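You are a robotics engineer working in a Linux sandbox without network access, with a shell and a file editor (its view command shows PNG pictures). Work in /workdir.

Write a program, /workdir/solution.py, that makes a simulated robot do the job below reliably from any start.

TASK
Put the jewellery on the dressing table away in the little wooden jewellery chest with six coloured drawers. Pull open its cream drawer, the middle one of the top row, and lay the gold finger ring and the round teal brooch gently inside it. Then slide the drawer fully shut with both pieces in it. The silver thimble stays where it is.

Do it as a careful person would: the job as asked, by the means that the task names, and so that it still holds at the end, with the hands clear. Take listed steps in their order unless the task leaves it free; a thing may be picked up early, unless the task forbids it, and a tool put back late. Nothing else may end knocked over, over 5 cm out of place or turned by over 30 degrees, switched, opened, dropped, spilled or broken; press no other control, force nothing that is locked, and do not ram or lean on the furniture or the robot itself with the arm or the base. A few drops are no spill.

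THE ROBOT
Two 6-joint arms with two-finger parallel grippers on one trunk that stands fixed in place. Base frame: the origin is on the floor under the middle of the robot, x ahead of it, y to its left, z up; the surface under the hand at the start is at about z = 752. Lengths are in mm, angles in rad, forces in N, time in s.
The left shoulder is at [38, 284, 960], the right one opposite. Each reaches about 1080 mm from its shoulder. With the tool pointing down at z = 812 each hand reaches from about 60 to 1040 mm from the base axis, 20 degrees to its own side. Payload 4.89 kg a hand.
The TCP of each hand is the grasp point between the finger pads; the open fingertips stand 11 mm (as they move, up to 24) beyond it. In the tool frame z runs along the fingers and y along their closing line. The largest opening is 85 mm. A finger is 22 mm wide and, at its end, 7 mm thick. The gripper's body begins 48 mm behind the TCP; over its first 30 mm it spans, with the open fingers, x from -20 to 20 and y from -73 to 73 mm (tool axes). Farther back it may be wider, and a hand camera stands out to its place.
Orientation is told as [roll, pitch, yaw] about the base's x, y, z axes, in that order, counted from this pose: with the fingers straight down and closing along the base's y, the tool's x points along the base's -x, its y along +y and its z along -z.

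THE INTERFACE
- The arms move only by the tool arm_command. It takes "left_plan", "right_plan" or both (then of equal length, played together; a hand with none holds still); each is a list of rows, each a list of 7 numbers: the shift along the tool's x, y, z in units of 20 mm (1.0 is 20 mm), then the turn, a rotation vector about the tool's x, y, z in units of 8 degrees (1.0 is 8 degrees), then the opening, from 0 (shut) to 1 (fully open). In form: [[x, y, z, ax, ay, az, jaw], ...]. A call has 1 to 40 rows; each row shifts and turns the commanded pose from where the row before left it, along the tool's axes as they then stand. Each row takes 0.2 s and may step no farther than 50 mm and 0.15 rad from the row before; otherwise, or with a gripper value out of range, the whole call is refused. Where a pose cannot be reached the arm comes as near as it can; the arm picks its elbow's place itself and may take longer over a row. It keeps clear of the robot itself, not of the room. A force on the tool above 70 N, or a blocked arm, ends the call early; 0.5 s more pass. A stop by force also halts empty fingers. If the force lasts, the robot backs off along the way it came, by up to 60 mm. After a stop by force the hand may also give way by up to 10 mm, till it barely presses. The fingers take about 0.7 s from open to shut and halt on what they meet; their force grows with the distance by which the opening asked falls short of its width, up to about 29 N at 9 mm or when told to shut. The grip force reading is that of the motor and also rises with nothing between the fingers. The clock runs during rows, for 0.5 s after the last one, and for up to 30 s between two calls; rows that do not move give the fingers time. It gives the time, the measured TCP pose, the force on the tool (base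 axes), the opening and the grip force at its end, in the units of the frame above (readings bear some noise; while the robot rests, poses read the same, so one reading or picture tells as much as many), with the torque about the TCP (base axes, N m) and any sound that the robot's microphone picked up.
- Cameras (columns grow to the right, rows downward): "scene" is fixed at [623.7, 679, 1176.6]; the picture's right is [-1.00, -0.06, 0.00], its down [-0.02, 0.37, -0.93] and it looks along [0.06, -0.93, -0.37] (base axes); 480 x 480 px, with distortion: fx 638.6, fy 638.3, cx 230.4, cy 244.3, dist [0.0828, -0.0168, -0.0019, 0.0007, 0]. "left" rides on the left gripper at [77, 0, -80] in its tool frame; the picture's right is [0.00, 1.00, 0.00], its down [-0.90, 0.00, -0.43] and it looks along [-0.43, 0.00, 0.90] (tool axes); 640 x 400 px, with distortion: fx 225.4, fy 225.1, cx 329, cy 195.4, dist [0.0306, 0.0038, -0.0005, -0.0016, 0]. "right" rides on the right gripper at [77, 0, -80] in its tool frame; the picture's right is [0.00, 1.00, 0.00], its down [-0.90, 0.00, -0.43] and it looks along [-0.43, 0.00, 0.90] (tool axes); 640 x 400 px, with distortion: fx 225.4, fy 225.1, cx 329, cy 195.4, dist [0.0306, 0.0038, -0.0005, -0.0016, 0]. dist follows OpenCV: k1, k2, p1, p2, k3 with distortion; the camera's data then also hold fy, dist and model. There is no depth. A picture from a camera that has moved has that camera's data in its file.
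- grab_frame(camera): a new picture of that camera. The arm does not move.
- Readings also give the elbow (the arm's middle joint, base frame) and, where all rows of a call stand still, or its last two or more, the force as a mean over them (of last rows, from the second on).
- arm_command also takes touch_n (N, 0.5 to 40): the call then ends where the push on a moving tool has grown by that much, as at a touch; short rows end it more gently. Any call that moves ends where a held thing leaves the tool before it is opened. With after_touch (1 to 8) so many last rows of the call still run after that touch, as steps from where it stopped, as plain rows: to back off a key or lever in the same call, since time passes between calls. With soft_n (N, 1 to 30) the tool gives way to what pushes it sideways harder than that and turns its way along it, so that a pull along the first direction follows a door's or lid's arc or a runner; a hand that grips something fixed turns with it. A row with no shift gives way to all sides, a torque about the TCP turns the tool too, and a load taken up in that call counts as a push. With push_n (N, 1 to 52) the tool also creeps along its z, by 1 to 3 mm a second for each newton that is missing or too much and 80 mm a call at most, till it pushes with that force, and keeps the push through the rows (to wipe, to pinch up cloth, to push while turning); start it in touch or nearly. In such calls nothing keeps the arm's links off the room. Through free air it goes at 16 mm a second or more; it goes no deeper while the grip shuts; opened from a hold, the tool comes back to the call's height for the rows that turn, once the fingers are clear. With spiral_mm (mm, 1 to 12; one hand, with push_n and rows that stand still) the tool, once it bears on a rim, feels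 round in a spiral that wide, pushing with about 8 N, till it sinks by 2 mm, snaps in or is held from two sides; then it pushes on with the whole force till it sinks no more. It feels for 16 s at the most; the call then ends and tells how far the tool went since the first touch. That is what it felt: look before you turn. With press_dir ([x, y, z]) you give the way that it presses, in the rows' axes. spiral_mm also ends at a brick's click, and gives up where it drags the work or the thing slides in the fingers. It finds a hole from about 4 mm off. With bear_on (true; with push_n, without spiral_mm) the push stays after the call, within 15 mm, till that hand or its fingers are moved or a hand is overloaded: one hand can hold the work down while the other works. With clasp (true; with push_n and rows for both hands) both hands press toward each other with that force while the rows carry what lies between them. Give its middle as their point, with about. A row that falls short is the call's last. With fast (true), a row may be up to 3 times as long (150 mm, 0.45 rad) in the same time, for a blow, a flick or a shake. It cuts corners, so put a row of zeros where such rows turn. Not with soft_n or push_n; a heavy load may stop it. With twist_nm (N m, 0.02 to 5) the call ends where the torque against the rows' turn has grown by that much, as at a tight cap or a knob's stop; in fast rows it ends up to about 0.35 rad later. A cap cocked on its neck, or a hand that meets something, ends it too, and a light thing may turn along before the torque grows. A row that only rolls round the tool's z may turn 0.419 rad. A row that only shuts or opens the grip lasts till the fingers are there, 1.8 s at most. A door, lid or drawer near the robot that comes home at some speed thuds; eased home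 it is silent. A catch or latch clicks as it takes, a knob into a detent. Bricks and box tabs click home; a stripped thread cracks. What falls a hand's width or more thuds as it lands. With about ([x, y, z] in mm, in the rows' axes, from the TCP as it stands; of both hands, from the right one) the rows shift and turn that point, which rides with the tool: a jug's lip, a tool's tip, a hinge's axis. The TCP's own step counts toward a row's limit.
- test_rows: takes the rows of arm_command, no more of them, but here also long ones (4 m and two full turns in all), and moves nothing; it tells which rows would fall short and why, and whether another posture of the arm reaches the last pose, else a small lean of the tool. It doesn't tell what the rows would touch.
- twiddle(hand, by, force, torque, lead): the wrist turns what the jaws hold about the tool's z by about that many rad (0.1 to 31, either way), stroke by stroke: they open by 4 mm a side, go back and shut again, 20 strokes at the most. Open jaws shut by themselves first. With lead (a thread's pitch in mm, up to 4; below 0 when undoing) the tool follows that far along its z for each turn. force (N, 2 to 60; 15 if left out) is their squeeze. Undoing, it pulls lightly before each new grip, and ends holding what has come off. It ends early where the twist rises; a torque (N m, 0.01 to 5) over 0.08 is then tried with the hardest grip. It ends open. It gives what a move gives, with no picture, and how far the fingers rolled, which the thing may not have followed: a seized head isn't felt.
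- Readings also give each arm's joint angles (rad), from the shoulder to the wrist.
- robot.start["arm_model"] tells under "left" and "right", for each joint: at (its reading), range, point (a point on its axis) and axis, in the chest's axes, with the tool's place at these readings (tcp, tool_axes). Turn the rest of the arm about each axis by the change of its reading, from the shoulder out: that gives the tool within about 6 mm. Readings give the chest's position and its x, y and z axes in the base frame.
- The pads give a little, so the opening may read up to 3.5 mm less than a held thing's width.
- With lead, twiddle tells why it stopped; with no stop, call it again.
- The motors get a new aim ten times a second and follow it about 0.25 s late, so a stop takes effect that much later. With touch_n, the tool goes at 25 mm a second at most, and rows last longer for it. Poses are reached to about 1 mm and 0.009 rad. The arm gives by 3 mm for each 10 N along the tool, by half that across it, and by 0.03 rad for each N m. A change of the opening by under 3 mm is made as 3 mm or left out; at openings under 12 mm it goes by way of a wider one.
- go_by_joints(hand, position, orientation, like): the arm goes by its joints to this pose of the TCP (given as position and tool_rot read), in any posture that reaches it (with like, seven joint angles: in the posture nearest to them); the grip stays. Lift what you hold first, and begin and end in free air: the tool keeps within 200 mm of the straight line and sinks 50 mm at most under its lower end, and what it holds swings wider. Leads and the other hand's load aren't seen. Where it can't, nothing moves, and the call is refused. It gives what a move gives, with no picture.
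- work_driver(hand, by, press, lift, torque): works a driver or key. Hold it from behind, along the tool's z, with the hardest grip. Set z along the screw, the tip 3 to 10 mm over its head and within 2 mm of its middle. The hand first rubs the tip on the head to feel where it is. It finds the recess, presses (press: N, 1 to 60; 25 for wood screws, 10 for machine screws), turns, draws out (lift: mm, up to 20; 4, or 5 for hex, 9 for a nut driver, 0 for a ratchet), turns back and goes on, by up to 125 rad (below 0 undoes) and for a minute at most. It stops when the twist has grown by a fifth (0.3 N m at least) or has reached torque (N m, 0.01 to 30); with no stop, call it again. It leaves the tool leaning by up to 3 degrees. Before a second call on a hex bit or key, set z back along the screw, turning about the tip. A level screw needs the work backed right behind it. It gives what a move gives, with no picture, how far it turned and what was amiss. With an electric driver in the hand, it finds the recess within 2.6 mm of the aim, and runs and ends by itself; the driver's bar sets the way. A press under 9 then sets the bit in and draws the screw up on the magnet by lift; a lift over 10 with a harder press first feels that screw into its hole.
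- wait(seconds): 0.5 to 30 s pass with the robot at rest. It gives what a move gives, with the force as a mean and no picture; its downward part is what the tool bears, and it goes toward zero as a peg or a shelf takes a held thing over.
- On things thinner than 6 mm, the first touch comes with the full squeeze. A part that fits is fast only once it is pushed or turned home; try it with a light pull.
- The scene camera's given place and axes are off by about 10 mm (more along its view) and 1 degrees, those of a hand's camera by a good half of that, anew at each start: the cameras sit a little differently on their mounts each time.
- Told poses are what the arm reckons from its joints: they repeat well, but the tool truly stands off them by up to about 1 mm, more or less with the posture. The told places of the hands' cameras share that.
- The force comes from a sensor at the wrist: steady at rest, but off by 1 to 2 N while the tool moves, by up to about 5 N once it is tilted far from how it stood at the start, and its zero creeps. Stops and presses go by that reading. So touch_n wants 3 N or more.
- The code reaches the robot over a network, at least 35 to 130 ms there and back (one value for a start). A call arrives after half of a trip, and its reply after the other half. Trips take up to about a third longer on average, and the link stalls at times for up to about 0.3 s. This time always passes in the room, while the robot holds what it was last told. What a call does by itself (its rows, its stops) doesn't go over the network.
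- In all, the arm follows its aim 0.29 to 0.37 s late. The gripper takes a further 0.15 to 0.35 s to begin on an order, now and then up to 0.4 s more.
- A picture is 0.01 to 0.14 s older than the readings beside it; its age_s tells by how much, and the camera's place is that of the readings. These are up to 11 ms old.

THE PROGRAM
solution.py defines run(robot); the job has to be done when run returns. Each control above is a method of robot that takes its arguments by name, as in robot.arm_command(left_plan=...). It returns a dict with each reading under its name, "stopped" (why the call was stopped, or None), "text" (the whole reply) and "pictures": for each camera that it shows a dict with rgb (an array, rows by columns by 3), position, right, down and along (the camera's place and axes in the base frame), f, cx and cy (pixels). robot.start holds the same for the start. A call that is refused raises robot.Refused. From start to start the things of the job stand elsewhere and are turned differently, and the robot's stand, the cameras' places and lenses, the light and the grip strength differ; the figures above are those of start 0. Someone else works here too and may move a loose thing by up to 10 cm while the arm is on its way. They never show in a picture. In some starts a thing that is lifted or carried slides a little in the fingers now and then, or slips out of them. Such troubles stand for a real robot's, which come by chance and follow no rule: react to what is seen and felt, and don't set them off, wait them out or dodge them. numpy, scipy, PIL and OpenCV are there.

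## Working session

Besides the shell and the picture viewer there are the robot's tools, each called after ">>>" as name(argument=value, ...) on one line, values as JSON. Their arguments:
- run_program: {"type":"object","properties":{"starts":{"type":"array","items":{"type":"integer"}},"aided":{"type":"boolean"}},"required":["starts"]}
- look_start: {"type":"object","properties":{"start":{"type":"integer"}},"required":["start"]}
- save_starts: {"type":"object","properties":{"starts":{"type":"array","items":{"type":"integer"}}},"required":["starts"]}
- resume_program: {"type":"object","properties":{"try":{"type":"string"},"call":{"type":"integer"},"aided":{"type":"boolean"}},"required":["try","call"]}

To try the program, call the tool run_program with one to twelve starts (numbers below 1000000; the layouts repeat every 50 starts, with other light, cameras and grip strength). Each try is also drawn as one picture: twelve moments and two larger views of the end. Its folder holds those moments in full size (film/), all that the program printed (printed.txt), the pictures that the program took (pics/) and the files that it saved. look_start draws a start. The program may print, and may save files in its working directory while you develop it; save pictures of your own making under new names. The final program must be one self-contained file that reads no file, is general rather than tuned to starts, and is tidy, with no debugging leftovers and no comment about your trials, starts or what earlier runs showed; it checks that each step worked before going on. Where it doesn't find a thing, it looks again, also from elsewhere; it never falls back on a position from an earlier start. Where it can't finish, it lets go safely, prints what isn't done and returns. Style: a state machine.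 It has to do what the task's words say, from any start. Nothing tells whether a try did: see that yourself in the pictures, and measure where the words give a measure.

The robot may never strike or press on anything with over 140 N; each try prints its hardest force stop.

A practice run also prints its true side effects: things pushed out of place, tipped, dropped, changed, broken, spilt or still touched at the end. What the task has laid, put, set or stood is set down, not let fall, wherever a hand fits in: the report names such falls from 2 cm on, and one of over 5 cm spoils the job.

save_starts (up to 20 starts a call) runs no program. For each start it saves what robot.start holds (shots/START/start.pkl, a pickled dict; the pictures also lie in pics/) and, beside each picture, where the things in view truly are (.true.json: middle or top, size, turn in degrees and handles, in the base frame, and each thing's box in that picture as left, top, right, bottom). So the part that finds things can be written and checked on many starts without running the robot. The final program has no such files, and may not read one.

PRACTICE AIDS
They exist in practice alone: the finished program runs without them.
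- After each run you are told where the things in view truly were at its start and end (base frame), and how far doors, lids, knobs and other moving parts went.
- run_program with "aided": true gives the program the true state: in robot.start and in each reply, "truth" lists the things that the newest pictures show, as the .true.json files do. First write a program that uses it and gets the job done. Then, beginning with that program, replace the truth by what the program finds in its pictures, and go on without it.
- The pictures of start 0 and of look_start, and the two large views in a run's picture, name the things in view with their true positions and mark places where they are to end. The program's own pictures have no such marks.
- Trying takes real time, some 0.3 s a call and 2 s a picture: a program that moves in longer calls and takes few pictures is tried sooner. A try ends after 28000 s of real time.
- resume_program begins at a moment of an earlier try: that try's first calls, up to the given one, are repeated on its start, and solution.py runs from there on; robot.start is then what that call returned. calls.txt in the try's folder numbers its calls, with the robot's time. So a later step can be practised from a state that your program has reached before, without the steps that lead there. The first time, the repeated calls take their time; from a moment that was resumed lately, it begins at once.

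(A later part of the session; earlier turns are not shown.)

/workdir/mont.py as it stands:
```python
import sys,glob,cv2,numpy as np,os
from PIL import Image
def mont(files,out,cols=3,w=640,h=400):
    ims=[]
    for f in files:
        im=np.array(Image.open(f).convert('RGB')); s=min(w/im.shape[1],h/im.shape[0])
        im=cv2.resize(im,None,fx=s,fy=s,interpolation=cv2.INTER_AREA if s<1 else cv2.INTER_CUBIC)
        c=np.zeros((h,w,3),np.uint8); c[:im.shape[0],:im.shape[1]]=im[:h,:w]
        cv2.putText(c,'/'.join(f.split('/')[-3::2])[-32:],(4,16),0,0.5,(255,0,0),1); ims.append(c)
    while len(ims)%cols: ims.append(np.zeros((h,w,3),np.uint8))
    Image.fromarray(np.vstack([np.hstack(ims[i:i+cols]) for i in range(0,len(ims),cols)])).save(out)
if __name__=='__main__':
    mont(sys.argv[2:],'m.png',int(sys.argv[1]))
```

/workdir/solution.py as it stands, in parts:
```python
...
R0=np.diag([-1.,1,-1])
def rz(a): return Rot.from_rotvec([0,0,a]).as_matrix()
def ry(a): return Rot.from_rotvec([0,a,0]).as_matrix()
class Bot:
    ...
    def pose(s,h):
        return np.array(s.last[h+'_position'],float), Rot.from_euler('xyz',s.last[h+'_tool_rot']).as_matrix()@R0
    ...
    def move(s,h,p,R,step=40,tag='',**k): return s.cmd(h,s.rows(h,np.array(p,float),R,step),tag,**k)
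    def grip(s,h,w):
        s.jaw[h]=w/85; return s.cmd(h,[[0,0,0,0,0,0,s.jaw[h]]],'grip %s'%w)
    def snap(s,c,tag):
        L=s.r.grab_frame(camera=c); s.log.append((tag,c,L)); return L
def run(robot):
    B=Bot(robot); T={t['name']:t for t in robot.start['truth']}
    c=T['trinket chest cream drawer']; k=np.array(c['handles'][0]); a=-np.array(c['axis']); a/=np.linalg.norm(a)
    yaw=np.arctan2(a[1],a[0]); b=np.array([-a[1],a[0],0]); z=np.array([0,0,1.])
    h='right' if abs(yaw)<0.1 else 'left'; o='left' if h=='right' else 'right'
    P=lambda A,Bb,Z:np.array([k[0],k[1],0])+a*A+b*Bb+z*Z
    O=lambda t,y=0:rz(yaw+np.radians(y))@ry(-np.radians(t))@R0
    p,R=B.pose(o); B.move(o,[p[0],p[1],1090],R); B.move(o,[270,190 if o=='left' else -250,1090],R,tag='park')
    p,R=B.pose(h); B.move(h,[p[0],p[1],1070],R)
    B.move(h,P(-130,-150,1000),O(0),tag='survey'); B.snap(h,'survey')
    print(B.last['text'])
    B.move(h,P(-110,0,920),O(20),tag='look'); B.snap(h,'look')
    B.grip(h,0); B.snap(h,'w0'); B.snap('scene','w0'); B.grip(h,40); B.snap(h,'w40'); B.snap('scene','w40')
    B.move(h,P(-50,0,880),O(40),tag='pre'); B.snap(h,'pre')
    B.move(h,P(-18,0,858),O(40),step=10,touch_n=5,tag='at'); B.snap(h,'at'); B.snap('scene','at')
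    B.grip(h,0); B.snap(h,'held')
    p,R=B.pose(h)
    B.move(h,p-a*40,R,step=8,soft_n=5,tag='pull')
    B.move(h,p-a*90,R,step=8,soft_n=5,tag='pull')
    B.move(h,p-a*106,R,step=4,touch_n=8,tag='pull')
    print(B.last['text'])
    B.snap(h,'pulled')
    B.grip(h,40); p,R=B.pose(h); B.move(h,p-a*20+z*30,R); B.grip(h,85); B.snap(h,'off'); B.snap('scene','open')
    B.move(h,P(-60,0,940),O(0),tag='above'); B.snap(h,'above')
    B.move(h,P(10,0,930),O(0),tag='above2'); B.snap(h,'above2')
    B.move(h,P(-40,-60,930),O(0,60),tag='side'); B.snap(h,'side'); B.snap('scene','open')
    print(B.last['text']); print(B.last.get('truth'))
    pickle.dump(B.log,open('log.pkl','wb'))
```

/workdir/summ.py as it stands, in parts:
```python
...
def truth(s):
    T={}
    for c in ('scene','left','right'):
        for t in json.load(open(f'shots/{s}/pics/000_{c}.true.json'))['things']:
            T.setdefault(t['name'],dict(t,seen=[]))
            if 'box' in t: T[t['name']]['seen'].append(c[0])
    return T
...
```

View /workdir/m.png

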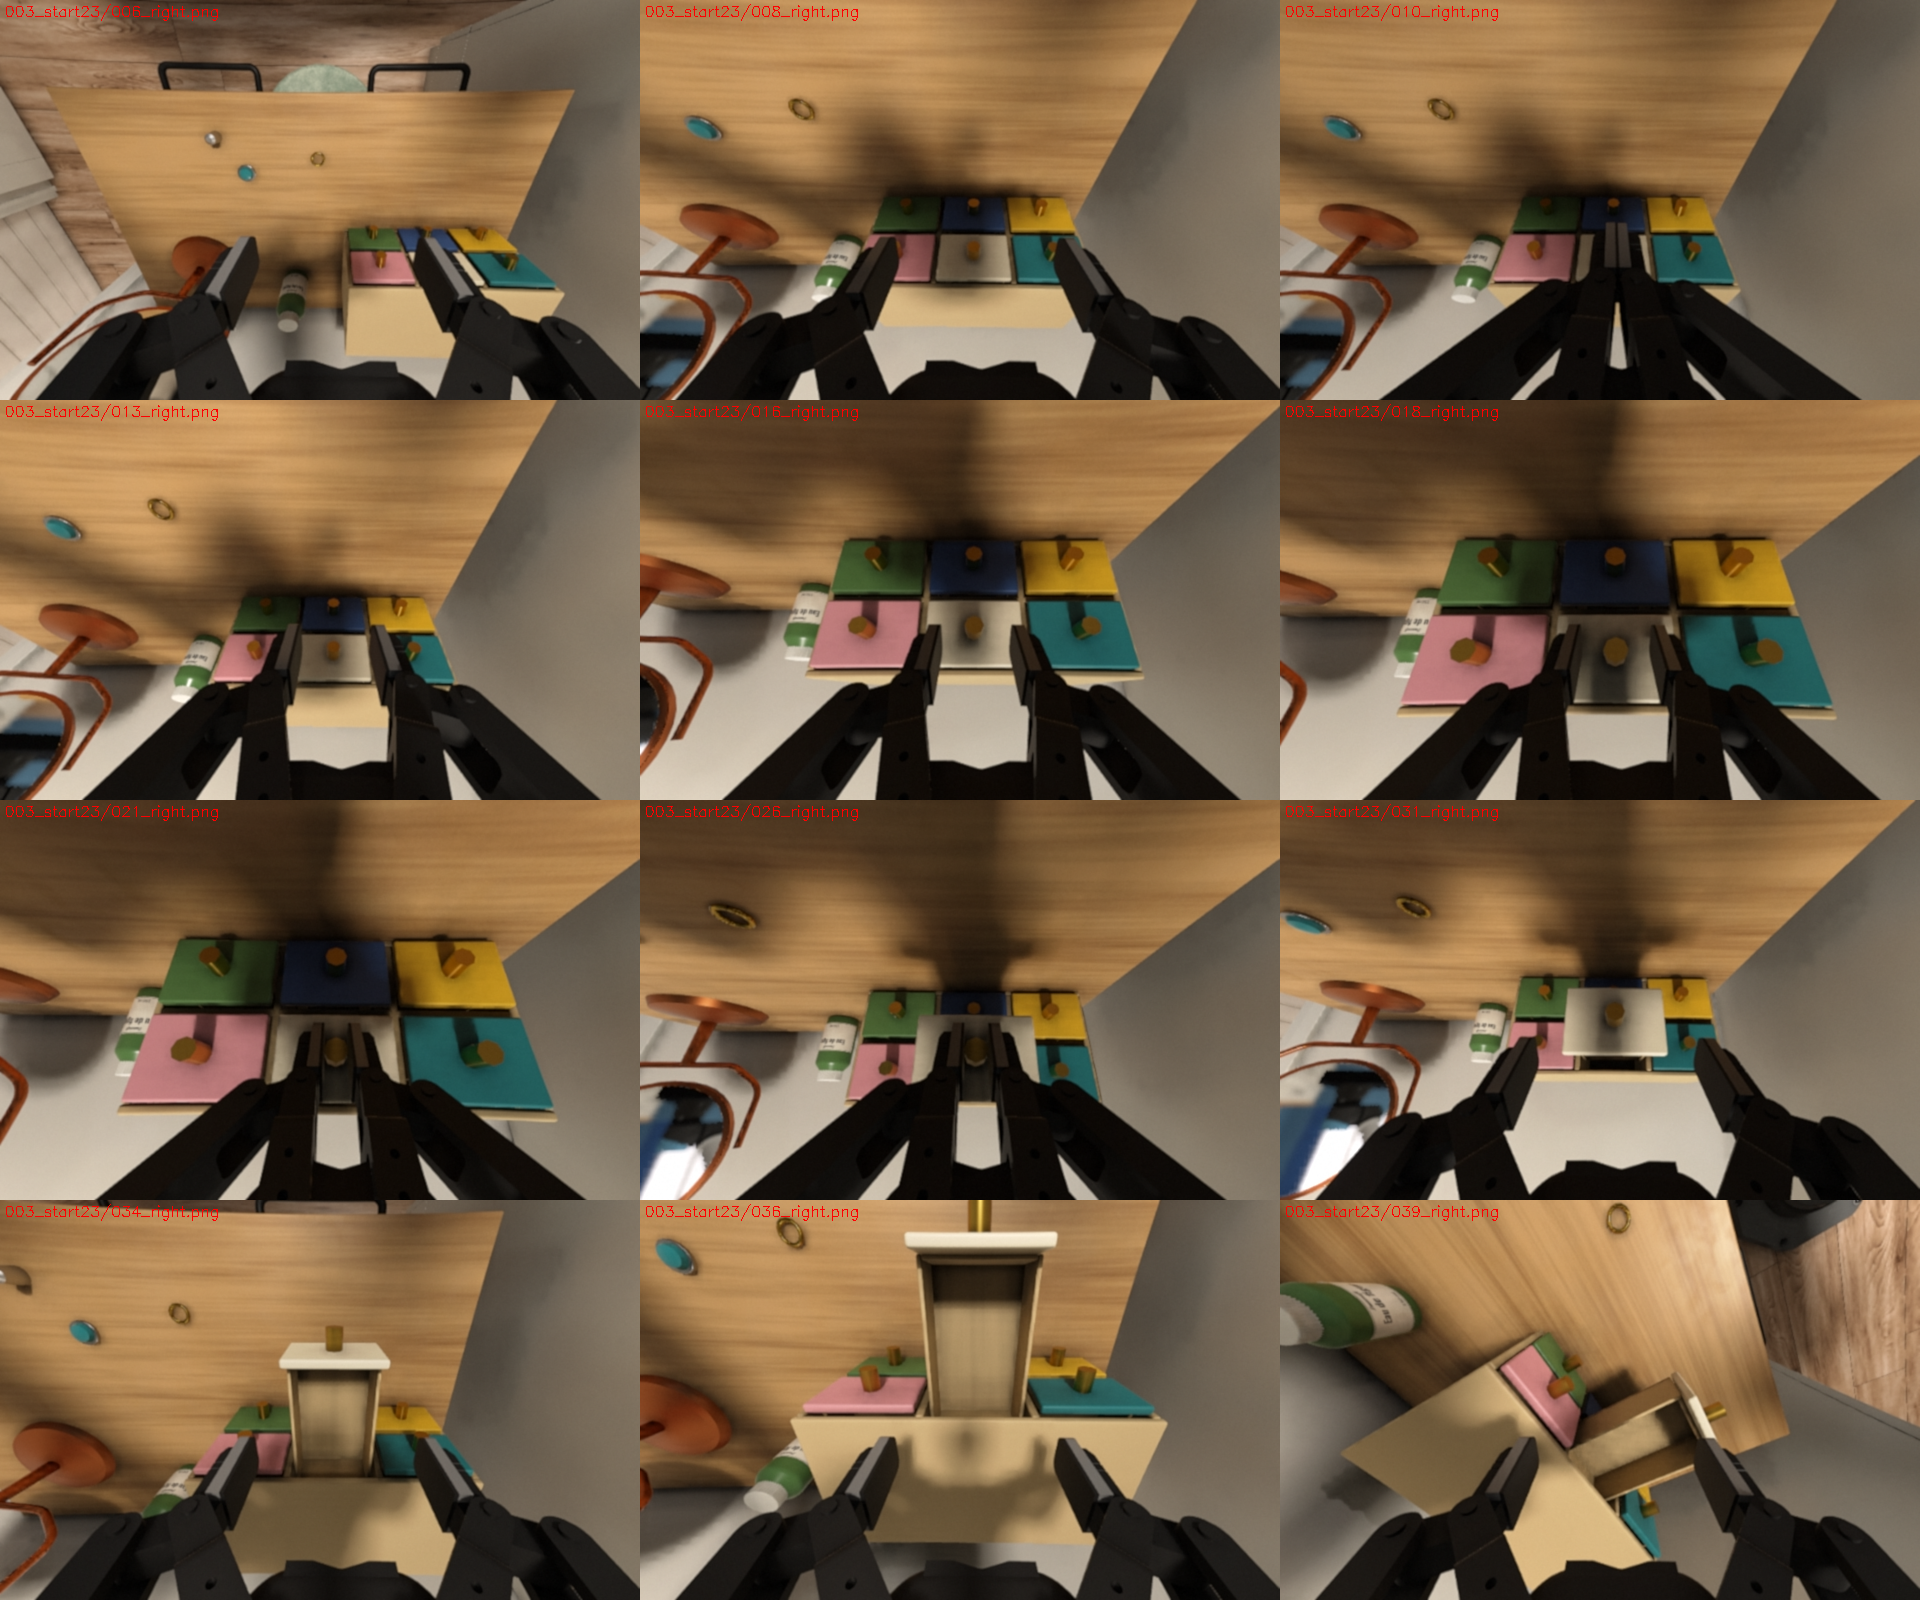

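View /workdir/m2.png

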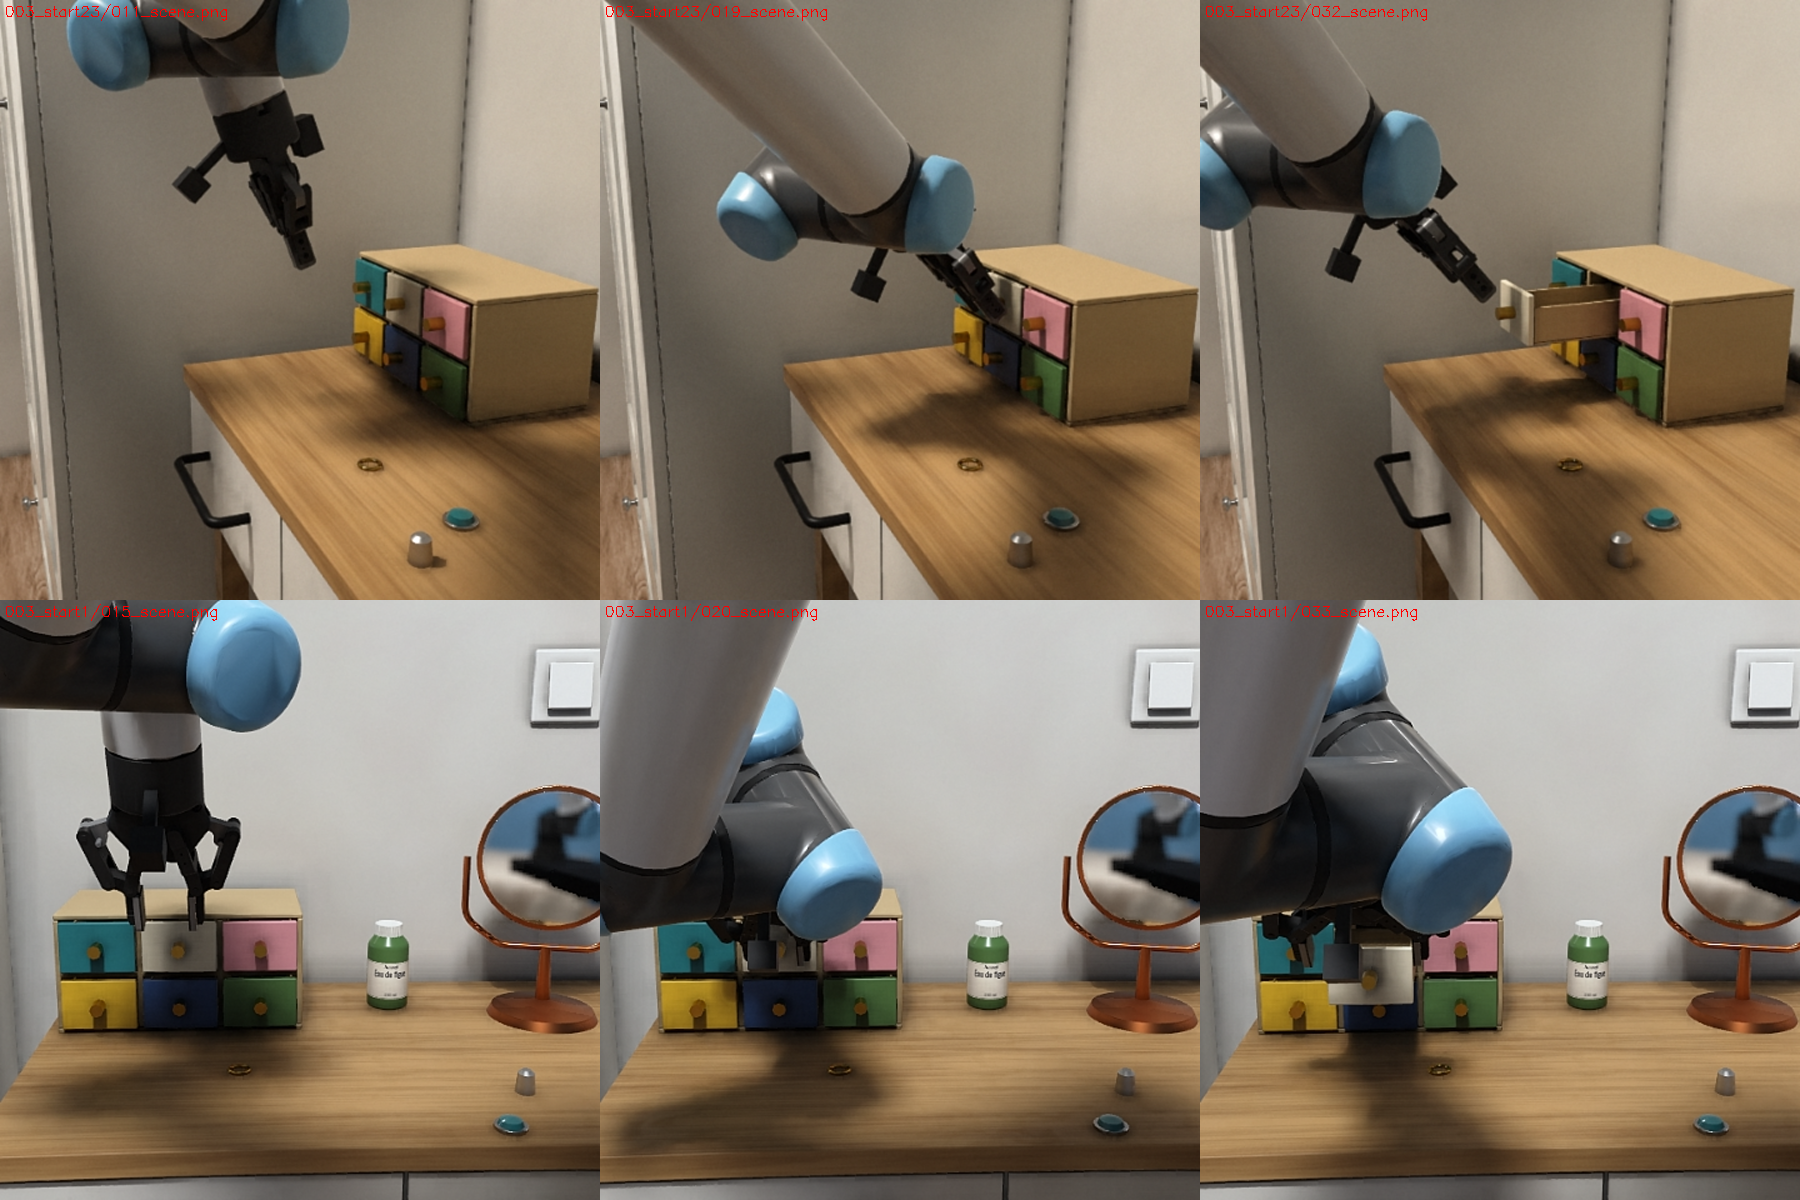

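```bash
cd /workdir; python3 - <<'E'
s=open('solution.py').read()
head=s[:s.index('def run(robot)')]
open('explib.py','w').write(head)
open('solution.py','w').write(head+'''
def run(robot):
    B=Bot(robot); T={t['name']:t for t in robot.start['truth']}
    c=T['trinket chest cream drawer']; k=np.array(c['handles'][0]); a=-np.array(c['axis']); a/=np.linalg.norm(a)
    yaw=np.arctan2(a[1],a[0]); b=np.array([-a[1],a[0],0]); z=np.array([0,0,1.])
    h='right'; o='left'
    P=lambda A,Bb,Z:np.array([k[0],k[1],0])+a*A+b*Bb+z*Z
    O=lambda t,y=0:rz(yaw+np.radians(y))@ry(-np.radians(t))@R0
    res=[]
    def rel():
        p=B.pose(h)[0]-[k[0],k[1],0]; return np.round([p@a,p@b,p[2]],1).tolist()
    def probe(tag,frm,to,R):
        B.move(h,frm,R); B.move(h,frm,R)
        B.move(h,to,R,step=1.5,touch_n=3,tag=tag); res.append((tag,rel(),B.last['stopped'] is not None,B.last[h+'_ft_force']))
        B.move(h,frm,R)
    p,R=B.pose(o); B.move(o,[p[0],p[1],1090],R); B.move(o,[270,190,1090],R,tag='park')
    p,R=B.pose(h); B.move(h,[p[0],p[1],1070],R)
    r=robot.test_rows(right_plan=[[-30,0,0,0,0,0,1]]); print('TEST',r)
    for i,(A,Bb,Z,t,y) in enumerate([(-130,0,1000,0,0),(-130,-100,950,0,45),(-100,60,950,10,-45),(-110,0,900,30,0),(-150,-100,900,20,30),(-60,0,940,0,0),(-120,-60,930,0,80)]):
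        B.move(h,P(A,Bb,Z),O(t,y)); B.move(h,P(A,Bb,Z),O(t,y)); B.snap(h,'cal%d'%i)
    B.move(h,P(-200,-100,850),O(0))
    for w in (85,60,40,28,20,0):
        B.grip(h,w); B.snap(h,'w%d'%w)
    for w in (0,20,28,34,45):
        B.grip(h,w); probe('table w%d'%w,P(-200,-100,790),P(-200,-100,765),O(0))
    for t in (10,20,30):
        B.grip(h,28); probe('table t%d'%t,P(-200,-100,790),P(-200,-100,765),O(t))
    B.move(h,P(-330,-135,850),O(0)); B.grip(h,30)
    for d in (8,30,40,50,60,70):
        probe('x d%d'%d,P(-300,-135,775.5-d),P(-250,-135,775.5-d),O(0))
    B.move(h,P(-330,-135,850),O(0)); B.move(h,P(-330,-135,850),O(0,90))
    for d in (4,10,20,25,30,35,40,45,50,55,60,70):
        s0=-305 if d<36 else -330
        probe('y d%d'%d,P(s0,-135,775.5-d),P(s0+45,-135,775.5-d),O(0,90))
    B.move(h,P(-330,-135,900),O(0,90)); B.move(h,P(-200,-50,900),O(0))
    B.grip(h,40)
    B.move(h,P(-50,0,880),O(40)); B.move(h,P(-18,0,858),O(40),step=10,touch_n=5); B.grip(h,0)
    p,R=B.pose(h); B.move(h,p-a*99,R,step=8,soft_n=5,tag='pull'); res.append(('pulled',(p-B.pose(h)[0])@a))
    B.grip(h,40); p,R=B.pose(h); B.move(h,p-a*20+z*50,R); B.grip(h,85)
    for i,(A,Bb,Z,t,y) in enumerate([(-60,0,930,0,0),(0,0,930,0,0),(-40,-20,930,0,60),(-40,-40,920,0,90),(-130,-60,900,20,40)]):
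        B.move(h,P(A,Bb,Z),O(t,y)); B.move(h,P(A,Bb,Z),O(t,y)); B.snap(h,'open%d'%i)
    B.move(h,P(-35,0,930),O(0)); B.grip(h,0)
    probe('floor',P(-35,0,870),P(-35,0,840),O(0)); B.move(h,P(-35,0,930),O(0))
    probe('wall top',P(-35,34,910),P(-35,34,870),O(0)); B.move(h,P(-35,0,930),O(0))
    probe('panel top',P(-84,0,920),P(-84,0,885),O(0)); B.move(h,P(-35,0,930),O(0))
    for w in (34,40,44,48):
        B.grip(h,w); probe('in w%d'%w,P(-35,0,895),P(-35,0,840),O(0))
    for r in res: print('RES',r)
    pickle.dump(B.log,open('log.pkl','wb'))
''')
E
```

```text
(no output)
```

>>> run_program(starts=[23], aided=true)

```text
start 23: the program ran to its end; ended at 383 s after 216 calls; force stops 0; side effects: none; picture: runs/004_start23/film.png
truly, at the start (base frame, mm): trinket chest cream drawer middle [834.0, 120.0, 839.0], slid to 0.0 (shut 0.0, open 100.0); finger ring middle [664.0, -53.0, 754.0], turned 151.0 degrees; trinket chest cream drawer floor top [842.0, 120.0, 824.0], turned -90.0 degrees; brooch middle [687.0, -164.0, 757.0], turned 139.0 degrees; thimble middle [632.0, -200.0, 762.0], turned -90.0 degrees; table mirror glass middle [868.0, -270.0, 932.0], turned to 0.0 degrees (shut 0.0, open 60.0); dressing table right drawer middle [723.0, -225.0, 650.0], slid to 0.0 (shut 0.0, open 289.0); trinket chest pink drawer middle [834.0, 35.0, 839.0], slid to 0.0 (shut 0.0, open 100.0); right wardrobe door middle [427.0, 610.0, 1140.0], turned to 0.0 degrees (shut 0.0, open 108.0); table mirror middle [868.0, -271.0, 842.0], turned -105.0 degrees; perfume bottle middle [908.0, -100.0, 802.0], turned -90.0 degrees; trinket chest teal drawer middle [834.0, 205.0, 839.0], slid to 0.0 (shut 0.0, open 100.0); trinket chest green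 drawer middle [834.0, 35.0, 777.0], slid to 0.0 (shut 0.0, open 100.0)
truly, at the end (base frame, mm): trinket chest cream drawer middle [735.0, 120.0, 839.0], slid to 98.7 (shut 0.0, open 100.0); finger ring middle [664.0, -53.0, 754.0], turned 151.0 degrees; trinket chest cream drawer floor top [743.0, 120.0, 824.0], turned -90.0 degrees; brooch middle [687.0, -164.0, 757.0], turned 139.0 degrees; trinket chest pink drawer middle [834.0, 35.0, 839.0], slid to 0.0 (shut 0.0, open 100.0); trinket chest teal drawer middle [834.0, 205.0, 839.0], slid to 0.0 (shut 0.0, open 100.0); trinket chest blue drawer middle [834.0, 120.0, 777.0], slid to 0.0 (shut 0.0, open 100.0); trinket chest middle [862.0, 120.0, 817.0], turned -90.0 degrees; trinket chest green drawer middle [834.0, 35.0, 777.0], slid to 0.0 (shut 0.0, open 100.0); trinket chest yellow drawer middle [834.0, 205.0, 777.0], slid to 0.0 (shut 0.0, open 100.0); dressing table left drawer middle [723.0, 105.0, 650.0], slid to 0.0 (shut 0.0, open 289.0); perfume bottle middle [908.0, -100.0, 802.0], turned -90.0 degrees; thimble middle [632.0, -200.0, 762.0], turned -90.0 degrees; dressing table right drawer middle [723.0, -225.0, 650.0], slid to 0.0 (shut 0.0, open 289.0); table mirror middle [868.0, -271.0, 842.0], turned -105.0 degrees
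truly, parts that move: trinket chest cream drawer slides from 0 (shut) to 100 (open) mm: 0 at the start, 0 to 99 on the way, 98.7 at the end; table mirror glass turns from 0 (shut) to 60 (open) degrees: 0 at the start, 0 to 0 on the way, 0 at the end; dressing table right drawer slides from 0 (shut) to 289 (open) mm: 0 at the start, 0 to 0 on the way, 0 at the end; trinket chest pink drawer slides from 0 (shut) to 100 (open) mm: 0 at the start, 0 to 0 on the way, 0 at the end; right wardrobe door turns from 0 (shut) to 108 (open) degrees: 0 at the start, 0 to 0 on the way, 0 at the end; trinket chest teal drawer slides from 0 (shut) to 100 (open) mm: 0 at the start, 0 to 0 on the way, 0 at the end; trinket chest green drawer slides from 0 (shut) to 100 (open) mm: 0 at the start, 0 to 0 on the way, 0 at the end; trinket chest blue drawer slides from 0 (shut) to 100 (open) mm: 0 at the start, 0 to 0 on the way, 0 at the end
w48 t 381.9 [738.3, 120.6, 876.3] [0.0, 0.002, 0.001] F [0.1, 0.2, 0.8] w 48.0 0.2 stopped in row 15 (right hand): the force on the tool changed by as much as was asked; the commanded pose now lies on the row's line, as far along as the tool got []
 t 382.8 [737.8, 119.6, 895.0] [0.0, 0.002, 0.001] F [-0.1, 0.1, -0.5] w 48.0 0.0 None []
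RES ('table w0', [-200.1, -99.5, 775.8], True, [0.0, 0.2, 0.3])
RES ('table w20', [-200.3, -100.2, 776.2], True, [0.0, -0.2, 0.5])
RES ('table w28', [-200.0, -99.4, 775.8], True, [0.0, 0.0, 0.3])
RES ('table w34', [-199.7, -100.2, 775.2], True, [-0.2, 0.3, 0.8])
RES ('table w45', [-200.7, -99.8, 773.6], True, [0.5, 0.2, 0.4])
RES ('table t10', [-199.6, -99.6, 776.2], True, [-0.5, -0.4, 0.2])
RES ('table t20', [-199.7, -99.8, 777.5], True, [-0.4, -0.9, -0.4])
RES ('table t30', [-199.5, -99.5, 778.0], True, [-0.7, -1.0, -0.5])
RES ('x d8', [-249.1, -135.2, 767.9], False, [-0.3, 0.0, -0.4])
RES ('x d30', [-248.5, -135.3, 745.7], False, [0.3, -0.1, 0.1])
RES ('x d40', [-250.0, -136.0, 736.4], False, [0.0, 0.3, -0.1])
RES ('x d50', [-249.1, -135.2, 725.7], False, [-0.4, 0.6, -0.2])
RES ('x d60', [-249.6, -134.8, 715.4], False, [-0.3, 0.3, -0.2])
RES ('x d70', [-249.0, -134.2, 705.8], False, [-0.3, 0.3, 0.0])
RES ('y d4', [-259.4, -135.3, 771.3], False, [0.3, 0.4, -0.3])
RES ('y d10', [-260.0, -134.6, 765.8], False, [-0.2, 0.7, -0.3])
RES ('y d20', [-259.5, -134.7, 754.6], False, [-0.1, 0.1, -0.1])
RES ('y d25', [-258.7, -135.7, 750.4], False, [-0.2, 0.1, -0.4])
RES ('y d30', [-259.0, -135.2, 745.7], False, [-0.2, 0.3, -0.6])
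RES ('y d35', [-258.7, -135.1, 740.2], False, [-0.1, 0.5, -0.3])
RES ('y d40', [-283.4, -134.4, 735.4], False, [-0.4, 0.3, -0.5])
RES ('y d45', [-284.2, -134.9, 730.3], False, [0.0, 0.5, -0.4])
RES ('y d50', [-284.9, -134.3, 725.4], False, [0.2, 0.5, -0.3])
RES ('y d55', [-285.8, -135.7, 720.6], False, [-0.1, 0.3, -0.3])
RES ('y d60', [-283.7, -135.1, 714.8], False, [0.3, 0.3, 0.1])
RES ('y d70', [-284.0, -134.6, 706.2], False, [-0.3, -0.2, -0.4])
RES ('pulled', np.float64(98.89999999999998))
RES ('floor', [-35.1, 0.3, 847.7], True, [0.4, 0.2, 1.6])
RES ('wall top', [-34.6, 34.2, 884.7], True, [0.0, 0.5, 0.6])
RES ('panel top', [-83.7, 0.9, 898.9], True, [0.2, 0.7, 0.7])
RES ('in w34', [-34.6, -0.2, 847.2], True, [0.5, 0.6, 0.4])
RES ('in w40', [-34.3, -0.1, 849.4], True, [0.1, 0.5, -0.3])
RES ('in w44', [-34.2, -0.1, 875.1], True, [-0.1, 0.5, 0.0])
RES ('in w48', [-34.7, 0.6, 876.3], True, [0.1, 0.2, 0.8])
```

```bash
cd /workdir; grep TEST runs/004_start23/printed.txt | cut -c1-700; python3 - <<'E'
s=open('solution.py').read()
i=s.index("    r=robot.test_rows")
open('solution.py','w').write(s[:i]+'''
    B.move(h,P(-330,-135,900),O(0)); B.grip(h,30)
    for d in (8,30,40,50,60,70,80):
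        probe('x d%d'%d,P(-270,-135,775.5-d),P(-200,-135,775.5-d),O(0))
    B.move(h,P(-330,-135,850),O(0)); B.move(h,P(-330,-135,850),O(0,90))
    for d in (3,6,10,20,25,30,34,37,40,43,46,50,55,60,70,80):
        s0=-260 if d<36 else -290
        probe('y d%d'%d,P(s0,-135,775.5-d),P(-200,-135,775.5-d),O(0,90))
    B.move(h,P(-330,-135,900),O(0,90))
    print('\\n'*30)
    for r in res: print('RES',r[:3])
''')
s=open('solution.py').read().replace("step=1.5,touch_n=3","step=2.5,touch_n=3")
open('solution.py','w').write(s)
E
```

```text
TEST {'stopped': None, 'text': 'right hand would fall short: row 1 (row 1: joint 3 at its end (1 is at the shoulder); short by 254.0 mm and 0.0 rad; no clear posture reaches the last pose from here)', 'right hand would fall short': 'row 1 (row 1: joint 3 at its end (1 is at the shoulder); short by 254.0 mm and 0.0 rad; no clear posture reaches the last pose from here)', 'truth': [{'name': 'trinket chest cream drawer', 'centre': [834.0, 120.0, 839.0], 'handles': [[773.0, 120.0, 848.0]], 'moves': 'slides', 'axis': [-1.0, 0.0, 0.0], 'now': 0.0, 'shut_open': [0.0, 100.0]}, {'name': 'finger ring', 'centre': [664.0, -53.0, 754.0], 'size': [23.0, 20.0, 4.0], 'yaw': 151.0, 'tilt': 0, 'foot_top_z': [
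```

>>> run_program(starts=[23], aided=true)

```text
start 23: the program ran to its end; ended at 188 s after 100 calls; force stops 0; side effects: none; picture: runs/005_start23/film.png
truly, at the start (base frame, mm): trinket chest cream drawer middle [834.0, 120.0, 839.0], slid to 0.0 (shut 0.0, open 100.0); finger ring middle [664.0, -53.0, 754.0], turned 151.0 degrees; trinket chest cream drawer floor top [842.0, 120.0, 824.0], turned -90.0 degrees; brooch middle [687.0, -164.0, 757.0], turned 139.0 degrees; thimble middle [632.0, -200.0, 762.0], turned -90.0 degrees; table mirror glass middle [868.0, -270.0, 932.0], turned to 0.0 degrees (shut 0.0, open 60.0); dressing table right drawer middle [723.0, -225.0, 650.0], slid to 0.0 (shut 0.0, open 289.0); trinket chest pink drawer middle [834.0, 35.0, 839.0], slid to 0.0 (shut 0.0, open 100.0); right wardrobe door middle [427.0, 610.0, 1140.0], turned to 0.0 degrees (shut 0.0, open 108.0); table mirror middle [868.0, -271.0, 842.0], turned -105.0 degrees; perfume bottle middle [908.0, -100.0, 802.0], turned -90.0 degrees; trinket chest teal drawer middle [834.0, 205.0, 839.0], slid to 0.0 (shut 0.0, open 100.0); trinket chest green drawer middle [834.0, 35.0, 777.0], slid to 0.0 (shut 0.0, open 100.0)
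truly, at the end (base frame, mm): trinket chest cream drawer middle [834.0, 120.0, 839.0], slid to 0.0 (shut 0.0, open 100.0); finger ring middle [664.0, -53.0, 754.0], turned 151.0 degrees; trinket chest cream drawer floor top [842.0, 120.0, 824.0], turned -90.0 degrees; brooch middle [687.0, -164.0, 757.0], turned 139.0 degrees; thimble middle [632.0, -200.0, 762.0], turned -90.0 degrees; dressing table left drawer middle [723.0, 105.0, 650.0], slid to 0.0 (shut 0.0, open 289.0); trinket chest pink drawer middle [834.0, 35.0, 839.0], slid to 0.0 (shut 0.0, open 100.0); trinket chest green drawer middle [834.0, 35.0, 777.0], slid to 0.0 (shut 0.0, open 100.0); dressing table right drawer middle [723.0, -225.0, 650.0], slid to 0.0 (shut 0.0, open 289.0); trinket chest blue drawer middle [834.0, 120.0, 777.0], slid to 0.0 (shut 0.0, open 100.0)
truly, parts that move: trinket chest cream drawer slides from 0 (shut) to 100 (open) mm: 0 at the start, 0 to 0 on the way, 0 at the end; table mirror glass turns from 0 (shut) to 60 (open) degrees: 0 at the start, 0 to 0 on the way, 0 at the end; dressing table right drawer slides from 0 (shut) to 289 (open) mm: 0 at the start, 0 to 0 on the way, 0 at the end; trinket chest pink drawer slides from 0 (shut) to 100 (open) mm: 0 at the start, 0 to 0 on the way, 0 at the end; right wardrobe door turns from 0 (shut) to 108 (open) degrees: 0 at the start, 0 to 0 on the way, 0 at the end; trinket chest teal drawer slides from 0 (shut) to 100 (open) mm: 0 at the start, 0 to 0 on the way, 0 at the end; trinket chest green drawer slides from 0 (shut) to 100 (open) mm: 0 at the start, 0 to 0 on the way, 0 at the end; dressing table left drawer slides from 0 (shut) to 289 (open) mm: 0 at the start, 0 to 0 on the way, 0 at the end
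.571] F [-1.2, -0.3, -0.3] w 29.7 0.2 stopped in row 19 (right hand): the force on the tool changed by as much as was asked; the commanded pose now lies on the row's line, as far along as the tool got []
 t 173.6 [482.7, -15.1, 715.4] [-0.005, 0.0, 1.571] F [0.0, 0.2, -0.2] w 30.0 0.1 None []
 t 174.5 [482.6, -15.0, 705.7] [0.005, -0.004, 1.571] F [0.2, 0.2, 0.1] w 30.0 0.0 None []
 t 175.4 [483.5, -15.2, 705.7] [0.0, 0.009, 1.571] F [0.0, -0.1, 0.4] w 30.0 0.1 None []
y d70 t 179.2 [517.6, -14.9, 706.1] [-0.002, 0.009, 1.571] F [-1.0, 0.1, -0.4] w 30.0 0.0 stopped in row 16 (right hand): the force on the tool changed by as much as was asked; the commanded pose now lies on the row's line, as far along as the tool got []
 t 180.1 [483.1, -15.3, 704.7] [0.002, -0.003, 1.571] F [0.7, 0.3, -0.2] w 30.0 0.0 None []
 t 180.9 [483.0, -15.3, 695.3] [0.004, -0.003, 1.571] F [0.3, 0.3, -0.1] w 30.0 0.1 None []
 t 181.8 [483.1, -14.4, 695.4] [-0.005, 0.0, 1.571] F [0.3, 0.2, 0.1] w 30.0 0.0 None []
y d80 t 185.3 [513.2, -14.6, 695.7] [-0.007, 0.0, 1.571] F [0.3, 0.2, 0.1] w 30.0 0.0 stopped in row 15 (right hand): the force on the tool changed by as much as was asked; the commanded pose now lies on the row's line, as far along as the tool got []
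 t 186.2 [483.2, -15.0, 696.0] [0.002, -0.003, 1.571] F [0.3, 0.7, -0.3] w 30.0 0.0 None []
 t 188.1 [443.7, -14.8, 900.0] [0.0, -0.002, 1.571] F [0.3, 0.1, -0.2] w 30.0 0.1 None []































RES ('x d8', [-211.2, -135.1, 767.6], True)
RES ('x d30', [-211.0, -134.9, 745.6], True)
RES ('x d40', [-212.7, -135.0, 735.3], True)
RES ('x d50', [-214.5, -134.8, 725.5], True)
RES ('x d60', [-216.3, -135.4, 715.3], True)
RES ('x d70', [-216.8, -134.7, 704.9], True)
RES ('x d80', [-217.9, -134.8, 694.6], True)
RES ('y d3', [-222.0, -135.3, 772.9], True)
RES ('y d6', [-221.8, -135.6, 769.8], True)
RES ('y d10', [-227.9, -135.2, 766.1], True)
RES ('y d20', [-228.6, -134.7, 755.5], True)
RES ('y d25', [-228.6, -135.0, 750.1], True)
RES ('y d30', [-228.8, -134.0, 745.8], True)
RES ('y d34', [-229.2, -134.4, 741.3], True)
RES ('y d37', [-229.7, -135.2, 738.3], True)
RES ('y d40', [-232.1, -135.0, 735.9], True)
RES ('y d43', [-238.5, -134.3, 732.9], True)
RES ('y d46', [-245.5, -135.6, 728.8], True)
RES ('y d50', [-247.1, -134.7, 725.2], True)
RES ('y d55', [-249.1, -135.4, 720.4], True)
RES ('y d60', [-251.0, -135.3, 716.0], True)
RES ('y d70', [-255.4, -134.9, 706.1], True)
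RES ('y d80', [-259.8, -134.6, 695.7], True)
```

```bash
cd /workdir
cat > vis0.py <<'E'
import numpy as np, cv2, pickle
from scipy.spatial.transform import Rotation as Rot
from scipy.optimize import least_squares
from scipy.ndimage import map_coordinates
from PIL import Image
def proj(pic,P,m=np.zeros(6)):
    A=np.array([pic['right'],pic['down'],pic['along']]); q=(np.asarray(P,float)-pic['position'])@A.T
    q=(q-m[:3])@Rot.from_rotvec(m[3:]).as_matrix()
    x,y=q[...,0]/q[...,2],q[...,1]/q[...,2]; k1,k2,p1,p2,k3=pic['dist']; r=x*x+y*y; g=1+r*(k1+r*(k2+r*k3))
    return np.stack([pic['f']*(x*g+2*p1*x*y+p2*(r+2*x*x))+pic['cx'],pic['fy']*(y*g+p1*(r+2*y*y)+2*p2*x*y)+pic['cy']],-1)
def load(run): return {t:L['pictures'][c] for t,c,L in pickle.load(open(f'runs/{run}/log.pkl','rb')) if c!='scene'}
E
python3 - <<'E'
from vis0 import *
V=load('004_start23'); print(V.keys())
def crop(t,x0,y0,w,h,s): return cv2.resize(V[t]['rgb'][y0:y0+h,x0:x0+w],None,fx=s,fy=s,interpolation=cv2.INTER_CUBIC)
a=crop('cal3',160,150,360,180,4); b=crop('w85',160,210,360,130,4); 
g=lambda im:(255*(im/255.)**0.6).astype(np.uint8)
Image.fromarray(np.vstack([a,g(b)])).save('m.png')
E
```

```text
dict_keys(['cal0', 'cal1', 'cal2', 'cal3', 'cal4', 'cal5', 'cal6', 'w85', 'w60', 'w40', 'w28', 'w20', 'w0', 'open0', 'open1', 'open2', 'open3', 'open4'])
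```

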